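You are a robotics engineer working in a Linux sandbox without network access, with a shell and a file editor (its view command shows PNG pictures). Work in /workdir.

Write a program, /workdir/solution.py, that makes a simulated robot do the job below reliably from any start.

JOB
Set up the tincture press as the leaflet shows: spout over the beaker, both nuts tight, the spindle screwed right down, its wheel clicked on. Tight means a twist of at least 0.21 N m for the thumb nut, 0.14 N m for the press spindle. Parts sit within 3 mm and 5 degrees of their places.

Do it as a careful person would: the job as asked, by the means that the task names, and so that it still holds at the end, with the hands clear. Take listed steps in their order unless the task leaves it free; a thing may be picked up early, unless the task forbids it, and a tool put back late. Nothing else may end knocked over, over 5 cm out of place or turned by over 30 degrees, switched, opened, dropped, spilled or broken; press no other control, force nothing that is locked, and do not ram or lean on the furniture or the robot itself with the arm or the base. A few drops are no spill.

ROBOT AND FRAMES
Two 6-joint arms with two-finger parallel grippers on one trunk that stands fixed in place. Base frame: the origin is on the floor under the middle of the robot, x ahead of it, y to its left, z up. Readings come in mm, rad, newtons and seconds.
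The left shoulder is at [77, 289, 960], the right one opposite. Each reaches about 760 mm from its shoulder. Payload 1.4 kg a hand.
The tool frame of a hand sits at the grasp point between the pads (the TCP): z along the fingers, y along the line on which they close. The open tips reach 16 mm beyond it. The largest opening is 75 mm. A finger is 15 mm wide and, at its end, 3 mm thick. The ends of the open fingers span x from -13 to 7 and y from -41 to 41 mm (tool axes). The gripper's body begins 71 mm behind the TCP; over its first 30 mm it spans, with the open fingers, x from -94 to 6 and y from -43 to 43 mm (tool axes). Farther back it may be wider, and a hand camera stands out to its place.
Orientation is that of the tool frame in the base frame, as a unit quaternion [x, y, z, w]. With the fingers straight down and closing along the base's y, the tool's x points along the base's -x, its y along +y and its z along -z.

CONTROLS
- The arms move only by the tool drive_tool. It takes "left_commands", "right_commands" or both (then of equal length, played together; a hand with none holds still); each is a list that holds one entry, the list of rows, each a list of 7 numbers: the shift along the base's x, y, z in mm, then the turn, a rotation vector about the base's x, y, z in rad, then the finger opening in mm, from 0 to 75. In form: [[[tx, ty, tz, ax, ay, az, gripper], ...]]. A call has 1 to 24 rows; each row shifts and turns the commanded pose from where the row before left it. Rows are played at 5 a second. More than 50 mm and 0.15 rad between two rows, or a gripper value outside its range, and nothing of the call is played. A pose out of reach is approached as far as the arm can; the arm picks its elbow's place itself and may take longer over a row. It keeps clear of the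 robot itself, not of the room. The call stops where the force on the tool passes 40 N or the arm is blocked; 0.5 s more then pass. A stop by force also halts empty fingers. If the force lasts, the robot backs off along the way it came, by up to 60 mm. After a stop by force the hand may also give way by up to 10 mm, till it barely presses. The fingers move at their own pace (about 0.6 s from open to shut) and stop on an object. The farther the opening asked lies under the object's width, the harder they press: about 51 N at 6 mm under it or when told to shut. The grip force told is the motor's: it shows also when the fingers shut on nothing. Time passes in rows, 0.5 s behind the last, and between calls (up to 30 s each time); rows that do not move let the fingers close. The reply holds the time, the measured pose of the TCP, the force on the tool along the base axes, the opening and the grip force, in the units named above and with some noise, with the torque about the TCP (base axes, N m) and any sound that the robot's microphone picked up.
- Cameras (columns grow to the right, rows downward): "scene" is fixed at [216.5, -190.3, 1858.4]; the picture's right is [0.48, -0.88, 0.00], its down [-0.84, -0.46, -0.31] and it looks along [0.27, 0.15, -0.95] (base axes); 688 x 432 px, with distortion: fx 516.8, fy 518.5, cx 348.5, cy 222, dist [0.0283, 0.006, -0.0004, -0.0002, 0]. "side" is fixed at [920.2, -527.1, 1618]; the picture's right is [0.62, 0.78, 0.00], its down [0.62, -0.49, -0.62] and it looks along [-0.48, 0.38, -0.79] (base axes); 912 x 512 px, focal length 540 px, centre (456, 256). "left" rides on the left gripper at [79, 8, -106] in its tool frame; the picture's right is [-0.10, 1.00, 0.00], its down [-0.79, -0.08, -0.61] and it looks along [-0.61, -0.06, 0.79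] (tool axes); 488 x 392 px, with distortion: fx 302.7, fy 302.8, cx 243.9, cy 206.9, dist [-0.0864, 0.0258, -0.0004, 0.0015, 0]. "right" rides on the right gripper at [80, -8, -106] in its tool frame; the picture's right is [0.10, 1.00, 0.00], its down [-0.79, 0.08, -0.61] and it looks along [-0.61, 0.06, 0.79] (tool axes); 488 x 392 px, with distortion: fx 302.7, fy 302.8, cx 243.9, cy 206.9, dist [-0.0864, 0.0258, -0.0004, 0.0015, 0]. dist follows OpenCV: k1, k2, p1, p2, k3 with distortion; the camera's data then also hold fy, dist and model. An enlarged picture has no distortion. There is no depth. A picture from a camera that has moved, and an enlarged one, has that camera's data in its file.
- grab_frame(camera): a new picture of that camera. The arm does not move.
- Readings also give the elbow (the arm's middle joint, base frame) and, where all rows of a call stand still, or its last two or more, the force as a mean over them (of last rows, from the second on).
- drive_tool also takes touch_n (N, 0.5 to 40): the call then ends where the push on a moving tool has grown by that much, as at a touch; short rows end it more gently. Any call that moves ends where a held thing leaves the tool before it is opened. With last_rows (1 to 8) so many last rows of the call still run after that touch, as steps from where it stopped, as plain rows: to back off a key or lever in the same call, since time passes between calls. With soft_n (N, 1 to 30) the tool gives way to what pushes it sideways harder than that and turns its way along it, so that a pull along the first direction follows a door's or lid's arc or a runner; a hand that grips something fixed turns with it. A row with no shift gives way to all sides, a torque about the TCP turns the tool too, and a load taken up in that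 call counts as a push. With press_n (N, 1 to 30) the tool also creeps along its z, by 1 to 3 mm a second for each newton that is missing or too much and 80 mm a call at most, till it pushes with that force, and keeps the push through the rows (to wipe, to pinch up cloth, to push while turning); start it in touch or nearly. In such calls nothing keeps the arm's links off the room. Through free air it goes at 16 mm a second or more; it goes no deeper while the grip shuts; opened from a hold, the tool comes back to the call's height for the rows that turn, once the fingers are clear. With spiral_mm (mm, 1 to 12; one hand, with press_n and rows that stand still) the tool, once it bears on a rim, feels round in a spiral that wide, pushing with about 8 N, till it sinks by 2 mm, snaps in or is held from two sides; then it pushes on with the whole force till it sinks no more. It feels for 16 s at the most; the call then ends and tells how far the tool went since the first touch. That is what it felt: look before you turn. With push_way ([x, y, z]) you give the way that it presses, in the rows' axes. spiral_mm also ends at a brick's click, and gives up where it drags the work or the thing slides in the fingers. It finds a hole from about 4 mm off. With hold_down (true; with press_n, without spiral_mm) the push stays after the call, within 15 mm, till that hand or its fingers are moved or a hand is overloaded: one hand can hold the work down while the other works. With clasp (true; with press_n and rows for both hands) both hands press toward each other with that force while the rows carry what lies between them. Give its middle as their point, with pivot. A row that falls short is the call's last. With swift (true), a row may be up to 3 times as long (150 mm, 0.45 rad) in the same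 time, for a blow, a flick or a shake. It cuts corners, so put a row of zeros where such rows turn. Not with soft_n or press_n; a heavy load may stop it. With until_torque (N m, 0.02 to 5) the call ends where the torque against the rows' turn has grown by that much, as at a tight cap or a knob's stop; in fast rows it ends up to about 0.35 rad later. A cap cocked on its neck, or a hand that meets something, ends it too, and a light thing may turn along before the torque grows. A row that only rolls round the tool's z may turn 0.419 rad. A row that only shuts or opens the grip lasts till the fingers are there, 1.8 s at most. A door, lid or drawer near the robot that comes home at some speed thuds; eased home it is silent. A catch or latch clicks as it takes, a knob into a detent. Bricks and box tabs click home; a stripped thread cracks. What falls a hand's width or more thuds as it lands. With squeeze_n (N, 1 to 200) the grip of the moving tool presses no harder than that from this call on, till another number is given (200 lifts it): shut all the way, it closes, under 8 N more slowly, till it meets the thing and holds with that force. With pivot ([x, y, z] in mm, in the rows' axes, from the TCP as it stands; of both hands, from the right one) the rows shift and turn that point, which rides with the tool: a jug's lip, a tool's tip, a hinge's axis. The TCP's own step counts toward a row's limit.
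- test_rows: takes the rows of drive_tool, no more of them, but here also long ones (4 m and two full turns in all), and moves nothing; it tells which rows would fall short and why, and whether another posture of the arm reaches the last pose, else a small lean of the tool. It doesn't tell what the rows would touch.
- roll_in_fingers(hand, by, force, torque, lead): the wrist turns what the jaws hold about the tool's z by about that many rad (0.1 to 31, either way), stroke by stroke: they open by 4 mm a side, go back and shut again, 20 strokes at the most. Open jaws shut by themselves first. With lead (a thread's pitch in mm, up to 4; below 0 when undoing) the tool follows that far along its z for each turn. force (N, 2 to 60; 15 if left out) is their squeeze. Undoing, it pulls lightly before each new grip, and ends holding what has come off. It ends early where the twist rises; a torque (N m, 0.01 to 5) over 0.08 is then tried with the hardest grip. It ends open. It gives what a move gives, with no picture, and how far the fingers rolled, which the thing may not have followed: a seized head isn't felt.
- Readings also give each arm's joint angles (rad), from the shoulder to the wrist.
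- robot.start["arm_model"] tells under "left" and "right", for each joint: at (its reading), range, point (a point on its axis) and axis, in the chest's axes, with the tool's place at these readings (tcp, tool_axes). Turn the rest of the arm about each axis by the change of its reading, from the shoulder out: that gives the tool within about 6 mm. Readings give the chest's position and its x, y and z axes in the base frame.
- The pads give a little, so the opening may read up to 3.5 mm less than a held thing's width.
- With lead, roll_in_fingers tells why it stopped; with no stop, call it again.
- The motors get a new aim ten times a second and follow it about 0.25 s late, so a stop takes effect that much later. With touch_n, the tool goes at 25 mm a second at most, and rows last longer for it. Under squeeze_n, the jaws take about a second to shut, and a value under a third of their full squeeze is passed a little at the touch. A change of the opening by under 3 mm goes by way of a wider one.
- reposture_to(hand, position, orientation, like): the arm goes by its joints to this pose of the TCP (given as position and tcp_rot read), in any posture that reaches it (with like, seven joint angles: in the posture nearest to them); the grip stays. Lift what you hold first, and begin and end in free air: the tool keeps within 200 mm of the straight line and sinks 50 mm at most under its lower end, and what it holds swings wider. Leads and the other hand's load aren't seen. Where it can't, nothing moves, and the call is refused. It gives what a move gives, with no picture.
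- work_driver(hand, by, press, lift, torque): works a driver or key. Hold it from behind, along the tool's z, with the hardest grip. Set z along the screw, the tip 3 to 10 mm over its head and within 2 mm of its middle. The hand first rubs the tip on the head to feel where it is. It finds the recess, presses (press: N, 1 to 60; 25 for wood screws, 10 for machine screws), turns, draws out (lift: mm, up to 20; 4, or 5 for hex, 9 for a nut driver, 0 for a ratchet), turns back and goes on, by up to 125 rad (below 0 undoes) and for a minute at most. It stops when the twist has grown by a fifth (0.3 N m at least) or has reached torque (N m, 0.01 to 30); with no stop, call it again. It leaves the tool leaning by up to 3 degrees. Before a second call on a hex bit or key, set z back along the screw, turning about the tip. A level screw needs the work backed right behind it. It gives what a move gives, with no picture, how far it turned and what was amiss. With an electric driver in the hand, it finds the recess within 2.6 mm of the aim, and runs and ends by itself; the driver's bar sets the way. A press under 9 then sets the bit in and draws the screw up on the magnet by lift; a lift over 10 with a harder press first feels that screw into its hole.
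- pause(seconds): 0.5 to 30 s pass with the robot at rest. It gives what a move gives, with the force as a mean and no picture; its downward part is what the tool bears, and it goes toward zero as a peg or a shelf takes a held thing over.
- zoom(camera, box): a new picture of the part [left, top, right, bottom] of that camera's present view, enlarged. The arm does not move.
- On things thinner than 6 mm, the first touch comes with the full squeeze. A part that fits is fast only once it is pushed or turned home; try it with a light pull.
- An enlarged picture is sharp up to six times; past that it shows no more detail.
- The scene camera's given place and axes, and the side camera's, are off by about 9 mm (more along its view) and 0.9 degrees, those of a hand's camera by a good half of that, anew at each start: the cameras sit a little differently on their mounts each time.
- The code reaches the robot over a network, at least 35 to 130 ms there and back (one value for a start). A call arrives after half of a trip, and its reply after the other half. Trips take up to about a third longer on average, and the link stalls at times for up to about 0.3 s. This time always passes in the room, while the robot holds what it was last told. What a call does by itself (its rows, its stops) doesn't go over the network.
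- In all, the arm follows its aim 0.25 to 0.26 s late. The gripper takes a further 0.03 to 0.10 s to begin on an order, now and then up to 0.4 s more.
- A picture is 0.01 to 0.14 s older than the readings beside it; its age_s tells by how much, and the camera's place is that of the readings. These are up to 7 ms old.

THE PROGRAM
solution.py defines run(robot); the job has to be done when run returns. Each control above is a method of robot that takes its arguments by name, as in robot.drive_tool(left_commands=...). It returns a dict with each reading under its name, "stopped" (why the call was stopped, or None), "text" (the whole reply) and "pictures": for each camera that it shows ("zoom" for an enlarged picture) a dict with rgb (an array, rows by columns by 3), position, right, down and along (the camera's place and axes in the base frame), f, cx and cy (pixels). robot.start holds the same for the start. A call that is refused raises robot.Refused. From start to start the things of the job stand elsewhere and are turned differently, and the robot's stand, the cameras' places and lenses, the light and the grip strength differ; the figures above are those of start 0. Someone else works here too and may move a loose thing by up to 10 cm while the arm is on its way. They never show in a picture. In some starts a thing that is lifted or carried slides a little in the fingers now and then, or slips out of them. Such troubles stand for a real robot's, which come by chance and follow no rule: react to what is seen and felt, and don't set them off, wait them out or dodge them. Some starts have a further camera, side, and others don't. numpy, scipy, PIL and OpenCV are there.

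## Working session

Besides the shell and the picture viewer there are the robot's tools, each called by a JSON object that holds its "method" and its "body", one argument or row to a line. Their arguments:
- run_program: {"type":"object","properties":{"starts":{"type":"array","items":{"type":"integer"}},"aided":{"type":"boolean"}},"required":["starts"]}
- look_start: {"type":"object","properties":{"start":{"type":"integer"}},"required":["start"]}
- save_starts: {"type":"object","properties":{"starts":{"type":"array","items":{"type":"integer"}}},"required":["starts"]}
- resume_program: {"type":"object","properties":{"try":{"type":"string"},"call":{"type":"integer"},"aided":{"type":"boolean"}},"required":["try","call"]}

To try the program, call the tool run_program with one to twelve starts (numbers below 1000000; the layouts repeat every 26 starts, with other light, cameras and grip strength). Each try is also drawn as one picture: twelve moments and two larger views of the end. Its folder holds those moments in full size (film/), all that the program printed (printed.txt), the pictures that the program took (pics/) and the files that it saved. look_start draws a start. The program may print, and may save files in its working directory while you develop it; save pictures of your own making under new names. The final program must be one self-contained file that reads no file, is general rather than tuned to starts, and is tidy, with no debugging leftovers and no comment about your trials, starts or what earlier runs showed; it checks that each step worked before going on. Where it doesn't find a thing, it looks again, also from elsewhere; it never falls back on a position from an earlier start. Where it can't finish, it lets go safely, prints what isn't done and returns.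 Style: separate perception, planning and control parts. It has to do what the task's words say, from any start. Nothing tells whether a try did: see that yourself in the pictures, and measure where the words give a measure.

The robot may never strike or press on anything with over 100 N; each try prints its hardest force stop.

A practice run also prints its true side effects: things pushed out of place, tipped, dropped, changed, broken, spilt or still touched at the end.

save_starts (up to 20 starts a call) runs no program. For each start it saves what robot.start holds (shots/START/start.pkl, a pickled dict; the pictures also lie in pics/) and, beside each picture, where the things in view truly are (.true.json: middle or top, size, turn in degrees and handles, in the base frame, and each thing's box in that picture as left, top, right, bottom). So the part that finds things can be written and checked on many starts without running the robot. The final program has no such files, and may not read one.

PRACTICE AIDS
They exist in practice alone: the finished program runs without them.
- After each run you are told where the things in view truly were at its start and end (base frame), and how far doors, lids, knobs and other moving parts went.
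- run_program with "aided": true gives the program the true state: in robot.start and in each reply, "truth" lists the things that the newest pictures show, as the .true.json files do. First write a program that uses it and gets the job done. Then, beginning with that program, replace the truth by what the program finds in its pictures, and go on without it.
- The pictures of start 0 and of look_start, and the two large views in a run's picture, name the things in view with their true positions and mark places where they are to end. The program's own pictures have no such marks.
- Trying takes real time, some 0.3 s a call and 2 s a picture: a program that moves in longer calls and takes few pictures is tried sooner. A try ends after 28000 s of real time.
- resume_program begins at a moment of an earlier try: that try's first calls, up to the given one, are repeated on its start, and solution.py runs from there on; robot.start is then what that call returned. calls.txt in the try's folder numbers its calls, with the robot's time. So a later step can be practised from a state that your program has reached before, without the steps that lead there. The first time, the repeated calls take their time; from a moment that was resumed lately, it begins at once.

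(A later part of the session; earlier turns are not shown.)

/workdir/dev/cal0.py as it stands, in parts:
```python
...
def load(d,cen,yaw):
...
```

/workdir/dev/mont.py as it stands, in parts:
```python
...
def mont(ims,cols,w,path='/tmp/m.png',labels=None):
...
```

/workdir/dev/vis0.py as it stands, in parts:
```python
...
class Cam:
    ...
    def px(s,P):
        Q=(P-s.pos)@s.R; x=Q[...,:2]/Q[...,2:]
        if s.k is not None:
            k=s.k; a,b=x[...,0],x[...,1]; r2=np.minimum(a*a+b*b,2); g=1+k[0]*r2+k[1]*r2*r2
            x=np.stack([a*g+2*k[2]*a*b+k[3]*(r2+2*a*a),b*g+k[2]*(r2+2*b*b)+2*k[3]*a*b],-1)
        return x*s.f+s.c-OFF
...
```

{"method": "run_program", "body": {
  "starts": [2,3,4,6,8,9,10,12,13,14],
  "aided": true
}}

```text
start 2: the program ran to its end; ended at 27 s after 25 calls; force stops 0; side effects: none; picture: runs/012_start2/film.png
truly, at the start (base frame, mm): press base middle [484.0, -89.0, 834.0], turned -85.0 degrees; porcelain beaker middle [405.0, 234.0, 769.0], turned -112.0 degrees; little strainer middle [294.0, 144.0, 755.0], turned -79.0 degrees; drip pan middle [561.0, 331.0, 759.0], turned 13.0 degrees; punched basket middle [469.0, 134.0, 776.0], turned 175.0 degrees; herb pouch middle [640.0, 201.0, 767.0], turned -143.0 degrees; wooden ram middle [308.0, -7.0, 757.0], turned -161.0 degrees; spacer sleeve middle [384.0, -216.0, 769.0], turned 140.0 degrees; spacer sleeve middle [604.0, -198.0, 769.0], turned -104.0 degrees; cross bar middle [519.0, -474.0, 758.0], turned 107.0 degrees; thumb nut middle [478.0, -329.0, 756.0], turned 72.0 degrees; thumb nut middle [424.0, -421.0, 756.0], turned 95.0 degrees; press spindle middle [622.0, -543.0, 773.0], turned 0.0 degrees; hand wheel middle [360.0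, -512.0, 760.0], turned 176.0 degrees; screw parts board middle [465.0, -395.0, 756.0], turned -90.0 degrees; basket parts board middle [466.0, 233.0, 752.0], turned -89.0 degrees
truly, at the end (base frame, mm): press base middle [484.0, -89.0, 834.0], turned -85.0 degrees; porcelain beaker middle [405.0, 234.0, 769.0], turned -112.0 degrees; little strainer middle [294.0, 144.0, 755.0], turned -79.0 degrees; drip pan middle [561.0, 331.0, 759.0], turned 13.0 degrees; punched basket middle [469.0, 134.0, 776.0], turned 175.0 degrees; herb pouch middle [640.0, 201.0, 767.0], turned -143.0 degrees; wooden ram middle [308.0, -7.0, 757.0], turned -161.0 degrees; spacer sleeve middle [384.0, -216.0, 769.0], turned 140.0 degrees; spacer sleeve middle [604.0, -198.0, 769.0], turned -104.0 degrees; cross bar middle [519.0, -474.0, 758.0], turned 107.0 degrees; thumb nut middle [478.0, -329.0, 756.0], turned 72.0 degrees; thumb nut middle [424.0, -421.0, 756.0], turned 95.0 degrees; press spindle middle [622.0, -543.0, 773.0], turned 0.0 degrees; hand wheel middle [360.0, -512.0, 760.0], turned 176.0 degrees

start 3: the program ran to its end; ended at 28 s after 25 calls; force stops 0; side effects: none; picture: runs/012_start3/film.png
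truly, at the start (base frame, mm): press base middle [451.0, 4.0, 834.0], turned 86.0 degrees; porcelain beaker middle [315.0, 31.0, 761.0], turned 47.0 degrees; little strainer middle [253.0, 430.0, 755.0], turned 92.0 degrees; drip pan middle [532.0, 532.0, 758.0], turned -89.0 degrees; punched basket middle [496.0, 304.0, 776.0], turned 39.0 degrees; herb pouch middle [382.0, 505.0, 770.0], turned -178.0 degrees; wooden ram middle [604.0, 370.0, 762.0], turned -157.0 degrees; spacer sleeve middle [425.0, 186.0, 769.0], turned 28.0 degrees; spacer sleeve middle [729.0, -264.0, 769.0], turned 72.0 degrees; cross bar middle [396.0, -287.0, 758.0], turned -93.0 degrees; thumb nut middle [347.0, -126.0, 756.0], turned -75.0 degrees; thumb nut middle [243.0, -217.0, 756.0], turned 135.0 degrees; press spindle middle [526.0, -364.0, 781.0], turned 29.0 degrees; hand wheel middle [307.0, -351.0, 760.0], turned 86.0 degrees; screw parts board middle [396.0, -250.0, 756.0], turned -92.0 degrees; basket parts board middle [426.0, 401.0, 752.0], turned -90.0 degrees
truly, at the end (base frame, mm): press base middle [451.0, 4.0, 834.0], turned 86.0 degrees; porcelain beaker middle [315.0, 31.0, 761.0], turned 47.0 degrees; little strainer middle [253.0, 430.0, 755.0], turned 92.0 degrees; drip pan middle [532.0, 532.0, 758.0], turned -89.0 degrees; punched basket middle [496.0, 304.0, 776.0], turned 39.0 degrees; herb pouch middle [382.0, 505.0, 770.0], turned -178.0 degrees; wooden ram middle [604.0, 370.0, 762.0], turned -157.0 degrees; spacer sleeve middle [425.0, 186.0, 769.0], turned 28.0 degrees; spacer sleeve middle [729.0, -264.0, 769.0], turned 72.0 degrees; cross bar middle [396.0, -287.0, 758.0], turned -93.0 degrees; thumb nut middle [347.0, -126.0, 756.0], turned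 -75.0 degrees; thumb nut middle [243.0, -217.0, 756.0], turned 135.0 degrees; press spindle middle [526.0, -364.0, 781.0], turned 29.0 degrees; hand wheel middle [307.0, -351.0, 760.0], turned 86.0 degrees

start 4: the program ran to its end; ended at 28 s after 25 calls; force stops 0; side effects: none; picture: runs/012_start4/film.png
truly, at the start (base frame, mm): press base middle [434.0, -84.0, 834.0], turned -62.0 degrees; porcelain beaker middle [541.0, 75.0, 761.0], turned 49.0 degrees; little strainer middle [416.0, 130.0, 751.0], turned -124.0 degrees; drip pan middle [632.0, 379.0, 759.0], turned -173.0 degrees; punched basket middle [484.0, 242.0, 776.0], turned 11.0 degrees; herb pouch middle [667.0, 264.0, 766.0], turned -71.0 degrees; wooden ram middle [390.0, 263.0, 765.0], turned 175.0 degrees; spacer sleeve middle [608.0, -31.0, 769.0], turned -121.0 degrees; spacer sleeve middle [660.0, -22.0, 769.0], turned -138.0 degrees; cross bar middle [637.0, -194.0, 756.0], turned 122.0 degrees; thumb nut middle [357.0, -259.0, 756.0], turned 3.0 degrees; thumb nut middle [470.0, -325.0, 756.0], turned -115.0 degrees; press spindle middle [525.0, -344.0, 781.0], turned 142.0 degrees; hand wheel middle [450.0, -493.0, 756.0], turned -152.0 degrees; basket parts board middle [489.0, 281.0, 752.0], turned -90.0 degrees; screw parts board middle [520.0, -352.0, 756.0], turned -87.0 degrees
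truly, at the end (base frame, mm): press base middle [434.0, -84.0, 834.0], turned -62.0 degrees; porcelain beaker middle [541.0, 75.0, 761.0], turned 49.0 degrees; little strainer middle [416.0, 130.0, 751.0], turned -124.0 degrees; drip pan middle [632.0, 379.0, 759.0], turned -173.0 degrees; punched basket middle [484.0, 242.0, 776.0], turned 11.0 degrees; herb pouch middle [667.0, 264.0, 766.0], turned -71.0 degrees; wooden ram middle [390.0, 263.0, 765.0], turned 175.0 degrees; spacer sleeve middle [608.0, -31.0, 769.0], turned -121.0 degrees; spacer sleeve middle [660.0, -22.0, 769.0], turned -138.0 degrees; cross bar middle [637.0, -194.0, 756.0], turned 122.0 degrees; thumb nut middle [357.0, -259.0, 756.0], turned 3.0 degrees; thumb nut middle [470.0, -325.0, 756.0], turned -115.0 degrees; press spindle middle [525.0, -344.0, 781.0], turned 142.0 degrees; hand wheel middle [450.0, -493.0, 756.0], turned -152.0 degrees

start 6: the program ran to its end; ended at 27 s after 25 calls; force stops 0; side effects: none; picture: runs/012_start6/film.png
truly, at the start (base frame, mm): press base middle [481.0, 142.0, 834.0], turned 96.0 degrees; porcelain beaker middle [278.0, 189.0, 761.0], turned -8.0 degrees; little strainer middle [232.0, 360.0, 751.0], turned -79.0 degrees; drip pan middle [564.0, 507.0, 759.0], turned -31.0 degrees; punched basket middle [500.0, 373.0, 776.0], turned -127.0 degrees; herb pouch middle [393.0, 397.0, 770.0], turned 90.0 degrees; wooden ram middle [285.0, 462.0, 765.0], turned -126.0 degrees; spacer sleeve middle [333.0, 50.0, 769.0], turned 114.0 degrees; spacer sleeve middle [404.0, -125.0, 777.0], turned 6.0 degrees; cross bar middle [435.0, -275.0, 758.0], turned -121.0 degrees; thumb nut middle [258.0, -94.0, 756.0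], turned 26.0 degrees; thumb nut middle [249.0, -227.0, 756.0], turned 156.0 degrees; press spindle middle [553.0, -238.0, 781.0], turned -33.0 degrees; hand wheel middle [303.0, -308.0, 760.0], turned -167.0 degrees; screw parts board middle [400.0, -188.0, 756.0], turned -87.0 degrees; basket parts board middle [409.0, 417.0, 752.0], turned -92.0 degrees
truly, at the end (base frame, mm): press base middle [481.0, 142.0, 834.0], turned 96.0 degrees; porcelain beaker middle [278.0, 189.0, 761.0], turned -8.0 degrees; little strainer middle [232.0, 360.0, 751.0], turned -79.0 degrees; drip pan middle [564.0, 507.0, 759.0], turned -31.0 degrees; punched basket middle [500.0, 373.0, 776.0], turned -127.0 degrees; herb pouch middle [393.0, 397.0, 770.0], turned 90.0 degrees; wooden ram middle [285.0, 462.0, 765.0], turned -126.0 degrees; spacer sleeve middle [333.0, 50.0, 769.0], turned 114.0 degrees; spacer sleeve middle [404.0, -125.0, 777.0], turned 6.0 degrees; cross bar middle [435.0, -275.0, 758.0], turned -121.0 degrees; thumb nut middle [258.0, -94.0, 756.0], turned 26.0 degrees; thumb nut middle [249.0, -227.0, 756.0], turned 156.0 degrees; press spindle middle [553.0, -238.0, 781.0], turned -33.0 degrees; hand wheel middle [303.0, -308.0, 760.0], turned -167.0 degrees

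start 8: the program ran to its end; ended at 28 s after 25 calls; force stops 0; side effects: none; picture: runs/012_start8/film.png
truly, at the start (base frame, mm): press base middle [404.0, 27.0, 834.0], turned -37.0 degrees; porcelain beaker middle [409.0, 341.0, 769.0], turned 37.0 degrees; little strainer middle [541.0, 222.0, 751.0], turned -165.0 degrees; drip pan middle [602.0, 422.0, 755.0], turned 22.0 degrees; punched basket middle [515.0, 303.0, 776.0], turned -90.0 degrees; herb pouch middle [371.0, 474.0, 770.0], turned 145.0 degrees; wooden ram middle [518.0, 534.0, 757.0], turned 166.0 degrees; spacer sleeve middle [274.0, -152.0, 777.0], turned 176.0 degrees; spacer sleeve middle [488.0, -403.0, 769.0], turned 96.0 degrees; cross bar middle [440.0, -245.0, 758.0], turned -90.0 degrees; thumb nut middle [385.0, -139.0, 756.0], turned -133.0 degrees; thumb nut middle [283.0, -237.0, 756.0], turned 87.0 degrees; press spindle middle [525.0, -273.0, 781.0], turned -111.0 degrees; hand wheel middle [345.0, -322.0, 760.0], turned -139.0 degrees; basket parts board middle [415.0, 365.0, 752.0], turned -90.0 degrees; screw parts board middle [415.0, -245.0, 756.0], turned -90.0 degrees
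truly, at the end (base frame, mm): press base middle [404.0, 27.0, 834.0], turned -37.0 degrees; porcelain beaker middle [409.0, 341.0, 769.0], turned 37.0 degrees; little strainer middle [541.0, 222.0, 751.0], turned -165.0 degrees; drip pan middle [602.0, 422.0, 755.0], turned 22.0 degrees; punched basket middle [515.0, 303.0, 776.0], turned -90.0 degrees; herb pouch middle [371.0, 474.0, 770.0], turned 145.0 degrees; wooden ram middle [518.0, 534.0, 757.0], turned 166.0 degrees; spacer sleeve middle [274.0, -152.0, 777.0], turned 176.0 degrees; spacer sleeve middle [488.0, -403.0, 769.0], turned 96.0 degrees; cross bar middle [440.0, -245.0, 758.0], turned -90.0 degrees; thumb nut middle [385.0, -139.0, 756.0], turned -133.0 degrees; thumb nut middle [283.0, -237.0, 756.0], turned 87.0 degrees; press spindle middle [525.0, -273.0, 781.0], turned -111.0 degrees; hand wheel middle [345.0, -322.0, 760.0], turned -139.0 degrees

start 9: the program ran to its end; ended at 28 s after 25 calls; force stops 0; side effects: none; picture: runs/012_start9/film.png
truly, at the start (base frame, mm): press base middle [464.0, -69.0, 834.0], turned 29.0 degrees; porcelain beaker middle [300.0, -61.0, 761.0], turned 105.0 degrees; little strainer middle [246.0, 206.0, 759.0], turned -96.0 degrees; drip pan middle [445.0, 256.0, 759.0], turned 125.0 degrees; punched basket middle [581.0, 241.0, 773.0], turned 166.0 degrees; herb pouch middle [321.0, 346.0, 770.0], turned -161.0 degrees; wooden ram middle [261.0, 37.0, 757.0], turned -138.0 degrees; spacer sleeve middle [298.0, -144.0, 769.0], turned 164.0 degrees; spacer sleeve middle [287.0, -461.0, 777.0], turned -14.0 degrees; cross bar middle [453.0, -356.0, 758.0], turned -71.0 degrees; thumb nut middle [339.0, -235.0,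 751.0], turned 106.0 degrees; thumb nut middle [309.0, -366.0, 756.0], turned -45.0 degrees; press spindle middle [567.0, -455.0, 781.0], turned -8.0 degrees; hand wheel middle [372.0, -461.0, 760.0], turned 82.0 degrees; screw parts board middle [415.0, -369.0, 756.0], turned -88.0 degrees; basket parts board middle [400.0, 277.0, 752.0], turned -87.0 degrees
truly, at the end (base frame, mm): press base middle [464.0, -69.0, 834.0], turned 29.0 degrees; porcelain beaker middle [300.0, -61.0, 761.0], turned 105.0 degrees; little strainer middle [246.0, 206.0, 759.0], turned -96.0 degrees; drip pan middle [445.0, 256.0, 759.0], turned 125.0 degrees; punched basket middle [581.0, 241.0, 773.0], turned 166.0 degrees; herb pouch middle [321.0, 346.0, 770.0], turned -161.0 degrees; wooden ram middle [261.0, 37.0, 757.0], turned -138.0 degrees; spacer sleeve middle [298.0, -144.0, 769.0], turned 164.0 degrees; spacer sleeve middle [287.0, -461.0, 777.0], turned -14.0 degrees; cross bar middle [453.0, -356.0, 758.0], turned -71.0 degrees; thumb nut middle [339.0, -235.0, 751.0], turned 106.0 degrees; thumb nut middle [309.0, -366.0, 756.0], turned -45.0 degrees; press spindle middle [567.0, -455.0, 781.0], turned -8.0 degrees; hand wheel middle [372.0, -461.0, 760.0], turned 82.0 degrees

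start 10: the program ran to its end; ended at 26 s after 25 calls; force stops 0; side effects: none; picture: runs/012_start10/film.png
truly, at the start (base frame, mm): press base middle [370.0, 406.0, 834.0], turned -146.0 degrees; porcelain beaker middle [220.0, 484.0, 769.0], turned 16.0 degrees; little strainer middle [294.0, 545.0, 755.0], turned 53.0 degrees; drip pan middle [152.0, 732.0, 759.0], turned 131.0 degrees; punched basket middle [2.0, 496.0, 774.0], turned -63.0 degrees; herb pouch middle [228.0, 626.0, 770.0], turned 15.0 degrees; wooden ram middle [34.0, 600.0, 765.0], turned 145.0 degrees; spacer sleeve middle [672.0, 259.0, 777.0], turned 39.0 degrees; spacer sleeve middle [718.0, 241.0, 777.0], turned -85.0 degrees; cross bar middle [574.0, 145.0, 758.0], turned -83.0 degrees; thumb nut middle [418.0, 126.0, 756.0], turned -100.0 degrees; thumb nut middle [438.0, 53.0, 754.0], turned -55.0 degrees; press spindle middle [746.0, 161.0, 773.0], turned -155.0 degrees; hand wheel middle [529.0, 7.0, 760.0], turned -113.0 degrees; basket parts board middle [153.0, 593.0, 752.0], turned -42.0 degrees; tincture press leaflet middle [573.0, 582.0, 873.0], turned -46.0 degrees
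truly, at the end (base frame, mm): press base middle [370.0, 406.0, 834.0], turned -146.0 degrees; porcelain beaker middle [220.0, 484.0, 769.0], turned 16.0 degrees; little strainer middle [294.0, 545.0, 755.0], turned 53.0 degrees; drip pan middle [152.0, 732.0, 759.0], turned 131.0 degrees; herb pouch middle [228.0, 626.0, 770.0], turned 15.0 degrees; wooden ram middle [34.0, 600.0, 765.0], turned 145.0 degrees; spacer sleeve middle [672.0, 259.0, 777.0], turned 39.0 degrees; spacer sleeve middle [718.0, 241.0, 777.0], turned -85.0 degrees; cross bar middle [574.0, 145.0, 758.0], turned -83.0 degrees; thumb nut middle [418.0, 126.0, 756.0], turned -100.0 degrees; thumb nut middle [438.0, 53.0, 754.0], turned -55.0 degrees; press spindle middle [746.0, 161.0, 773.0], turned -155.0 degrees; hand wheel middle [529.0, 7.0, 760.0], turned -113.0 degrees; basket parts board middle [153.0, 593.0, 752.0], turned -42.0 degrees

start 12: the program ran to its end; ended at 27 s after 25 calls; force stops 0; side effects: none; picture: runs/012_start12/film.png
truly, at the start (base frame, mm): press base middle [386.0, 67.0, 834.0], turned -27.0 degrees; porcelain beaker middle [558.0, 179.0, 766.0], turned 138.0 degrees; little strainer middle [340.0, -90.0, 751.0], turned 180.0 degrees; drip pan middle [698.0, 337.0, 751.0], turned -57.0 degrees; punched basket middle [382.0, 429.0, 776.0], turned 177.0 degrees; herb pouch middle [462.0, 517.0, 762.0], turned -34.0 degrees; wooden ram middle [428.0, 228.0, 765.0], turned -137.0 degrees; spacer sleeve middle [340.0, -211.0, 777.0], turned -177.0 degrees; spacer sleeve middle [456.0, -105.0, 769.0], turned -9.0 degrees; cross bar middle [717.0, -359.0, 750.0], turned -88.0 degrees; thumb nut middle [513.0, -217.0, 756.0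], turned -100.0 degrees; thumb nut middle [400.0, -275.0, 756.0], turned 103.0 degrees; press spindle middle [564.0, -386.0, 781.0], turned -132.0 degrees; hand wheel middle [313.0, -391.0, 760.0], turned -146.0 degrees; basket parts board middle [465.0, 315.0, 752.0], turned -90.0 degrees; screw parts board middle [450.0, -288.0, 756.0], turned -87.0 degrees
truly, at the end (base frame, mm): press base middle [386.0, 67.0, 834.0], turned -27.0 degrees; porcelain beaker middle [558.0, 179.0, 766.0], turned 138.0 degrees; little strainer middle [340.0, -90.0, 751.0], turned 180.0 degrees; drip pan middle [698.0, 337.0, 751.0], turned -57.0 degrees; punched basket middle [382.0, 429.0, 776.0], turned 177.0 degrees; herb pouch middle [462.0, 517.0, 762.0], turned -34.0 degrees; wooden ram middle [428.0, 228.0, 765.0], turned -137.0 degrees; spacer sleeve middle [340.0, -211.0, 777.0], turned -177.0 degrees; spacer sleeve middle [456.0, -105.0, 769.0], turned -9.0 degrees; cross bar middle [717.0, -359.0, 750.0], turned -88.0 degrees; thumb nut middle [513.0, -217.0, 756.0], turned -100.0 degrees; thumb nut middle [400.0, -275.0, 756.0], turned 103.0 degrees; press spindle middle [564.0, -386.0, 781.0], turned -132.0 degrees; hand wheel middle [313.0, -391.0, 760.0], turned -146.0 degrees

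start 13: the program ran to its end; ended at 27 s after 25 calls; force stops 0; side effects: none; picture: runs/012_start13/film.png
truly, at the start (base frame, mm): press base middle [479.0, 35.0, 834.0], turned 176.0 degrees; porcelain beaker middle [530.0, 347.0, 769.0], turned 1.0 degrees; little strainer middle [301.0, 237.0, 755.0], turned -180.0 degrees; drip pan middle [629.0, 412.0, 752.0], turned -124.0 degrees; punched basket middle [427.0, 187.0, 768.0], turned 60.0 degrees; herb pouch middle [462.0, 493.0, 770.0], turned -179.0 degrees; wooden ram middle [322.0, 109.0, 757.0], turned 2.0 degrees; spacer sleeve middle [291.0, -249.0, 777.0], turned 131.0 degrees; spacer sleeve middle [569.0, -116.0, 749.0], turned -4.0 degrees; cross bar middle [428.0, -85.0, 750.0], turned -7.0 degrees; thumb nut middle [245.0, -49.0, 748.0], turned 142.0 degrees; thumb nut middle [335.0, -192.0, 756.0], turned 81.0 degrees; press spindle middle [515.0, -301.0, 781.0], turned 77.0 degrees; hand wheel middle [259.0, -352.0, 760.0], turned -30.0 degrees; screw parts board middle [414.0, -264.0, 756.0], turned -94.0 degrees; basket parts board middle [422.0, 376.0, 752.0], turned -90.0 degrees
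truly, at the end (base frame, mm): press base middle [479.0, 35.0, 834.0], turned 176.0 degrees; porcelain beaker middle [530.0, 347.0, 769.0], turned 1.0 degrees; little strainer middle [301.0, 237.0, 755.0], turned -180.0 degrees; drip pan middle [629.0, 412.0, 752.0], turned -124.0 degrees; punched basket middle [427.0, 187.0, 768.0], turned 60.0 degrees; herb pouch middle [462.0, 493.0, 770.0], turned -179.0 degrees; wooden ram middle [322.0, 109.0, 757.0], turned 2.0 degrees; spacer sleeve middle [291.0, -249.0, 777.0], turned 131.0 degrees; spacer sleeve middle [569.0, -116.0, 749.0], turned -4.0 degrees; cross bar middle [428.0, -85.0, 750.0], turned -7.0 degrees; thumb nut middle [245.0, -49.0, 748.0], turned 142.0 degrees; thumb nut middle [335.0, -192.0, 756.0], turned 81.0 degrees; press spindle middle [515.0, -301.0, 781.0], turned 77.0 degrees; hand wheel middle [259.0, -352.0, 760.0], turned -30.0 degrees

start 14: the program ran to its end; ended at 30 s after 25 calls; force stops 0; side effects: none; picture: runs/012_start14/film.png
truly, at the start (base frame, mm): press base middle [358.0, 46.0, 834.0], turned -178.0 degrees; porcelain beaker middle [377.0, 254.0, 767.0], turned -121.0 degrees; little strainer middle [530.0, 252.0, 751.0], turned -31.0 degrees; drip pan middle [718.0, 384.0, 751.0], turned 172.0 degrees; punched basket middle [266.0, 464.0, 776.0], turned -102.0 degrees; herb pouch middle [383.0, 485.0, 770.0], turned 7.0 degrees; wooden ram middle [532.0, 345.0, 765.0], turned -155.0 degrees; spacer sleeve middle [309.0, -283.0, 777.0], turned -86.0 degrees; spacer sleeve middle [659.0, -311.0, 769.0], turned -155.0 degrees; cross bar middle [437.0, -116.0, 755.0], turned 2.0 degrees; thumb nut middle [381.0, -221.0, 756.0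], turned -82.0 degrees; thumb nut middle [241.0, -270.0, 756.0], turned 178.0 degrees; press spindle middle [475.0, -350.0, 781.0], turned -129.0 degrees; hand wheel middle [322.0, -356.0, 760.0], turned 108.0 degrees; basket parts board middle [410.0, 389.0, 752.0], turned -87.0 degrees; screw parts board middle [400.0, -256.0, 756.0], turned -95.0 degrees
truly, at the end (base frame, mm): press base middle [358.0, 46.0, 834.0], turned -178.0 degrees; porcelain beaker middle [377.0, 254.0, 767.0], turned -121.0 degrees; little strainer middle [530.0, 252.0, 751.0], turned -31.0 degrees; drip pan middle [718.0, 384.0, 751.0], turned 172.0 degrees; punched basket middle [266.0, 464.0, 776.0], turned -102.0 degrees; herb pouch middle [383.0, 485.0, 770.0], turned 7.0 degrees; wooden ram middle [532.0, 345.0, 765.0], turned -155.0 degrees; spacer sleeve middle [309.0, -283.0, 777.0], turned -86.0 degrees; spacer sleeve middle [659.0, -311.0, 769.0], turned -155.0 degrees; cross bar middle [437.0, -116.0, 755.0], turned 2.0 degrees; thumb nut middle [381.0, -221.0, 756.0], turned -82.0 degrees; thumb nut middle [241.0, -270.0, 756.0], turned 178.0 degrees; press spindle middle [475.0, -350.0, 781.0], turned -129.0 degrees; hand wheel middle [322.0, -356.0, 760.0], turned 108.0 degrees
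```

```bash
cd /workdir
cat > dev/stitch0.py <<'EOF'
import sys,glob; sys.path.insert(0,'/workdir/dev')
from vis0 import *; from mont import *; from lib0 import *
def stitch(tiles):
    t0=tiles[0]; f=t0['f']; lo=np.min([[-t['cx']/t['f'],-t['cy']/t['f']] for t in tiles],0); hi=np.max([[(t['rgb'].shape[1]-t['cx'])/t['f'],(t['rgb'].shape[0]-t['cy'])/t['f']] for t in tiles],0)
    W,H=((hi-lo)*f).astype(int); acc=np.zeros((H,W,3),np.float32); wt=np.zeros((H,W),np.float32)
    for t in tiles:
        k=f/t['f']; M=np.array([[k,0,-lo[0]*f-k*t['cx']],[0,k,-lo[1]*f-k*t['cy']]]); h,w=t['rgb'].shape[:2]
        a=np.minimum.outer(np.minimum(np.arange(h),h-1-np.arange(h)),np.minimum(np.arange(w),w-1-np.arange(w))).astype(np.float32).clip(0,30)
        a=cv2.warpAffine(a,M,(W,H)); acc+=cv2.warpAffine(t['rgb'],M,(W,H),flags=cv2.INTER_CUBIC,borderMode=cv2.BORDER_REPLICATE)*a[...,None]; wt+=a
    return dict(t0,rgb=(acc/np.maximum(wt,1e-3)[...,None]).astype(np.uint8),f=f,cx=-lo[0]*f,cy=-lo[1]*f)
if __name__=='__main__':
    ims=[]
    for s in (4,9,10,13):
        L=pickle.load(open(f'/workdir/runs/012_start{s}/log.pkl','rb'))['log']; d=stitch([l for l in L if l['tag']=='tile']); c=Cam(d)
        y,x=np.meshgrid(np.arange(800,-100,-1.) if s==10 else np.arange(600,-600,-1.3333),np.arange(800,-50,-1.) if s==10 else np.arange(850,170,-1.3333)); u=c.px(np.stack([x,y,0*x+745],-1)).astype(np.float32)
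        ims.append(cv2.remap(d['rgb'],u[...,0],u[...,1],cv2.INTER_LINEAR)[:850 if s==10 else None])
    ims[2]=ims[2][:510*1]; mont(ims,2,760)
EOF
python3 dev/stitch0.py
```

```text
(no output)
```

View /tmp/m.png

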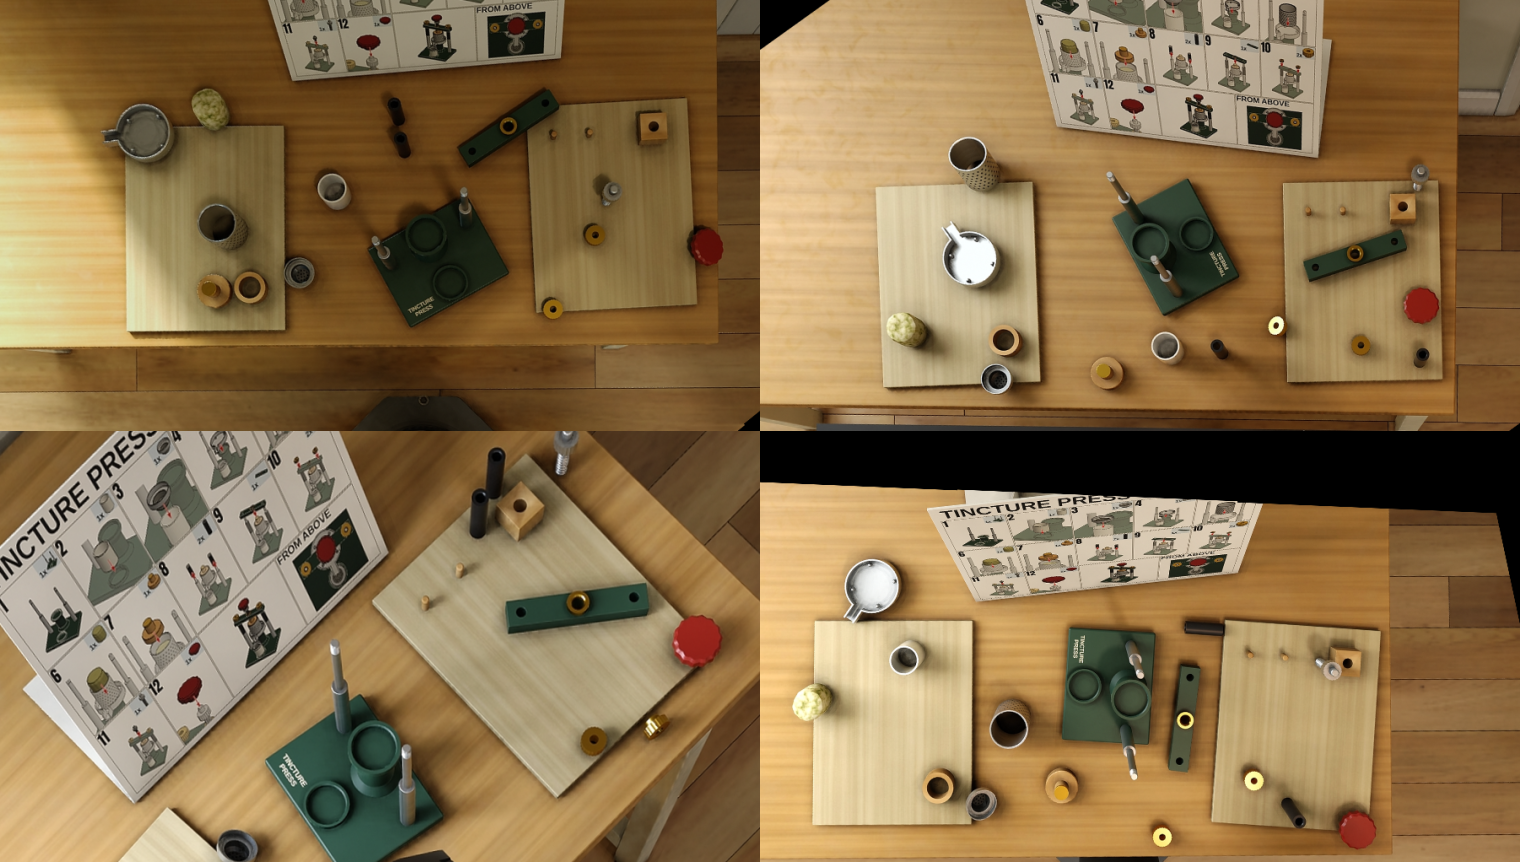

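```bash
cd /workdir && ls && ls dev && wc -l dev/*.py
```

```text
dev
pics
runs
shots
solution.py
start0
cal0.py
geo0.py
kin0.py
lastrun.sh
lib0.py
mont.py
stitch0.py
vis0.py
   22 dev/cal0.py
   24 dev/geo0.py
   18 dev/kin0.py
   72 dev/lib0.py
   13 dev/mont.py
   17 dev/stitch0.py
  133 dev/vis0.py
  299 total
```

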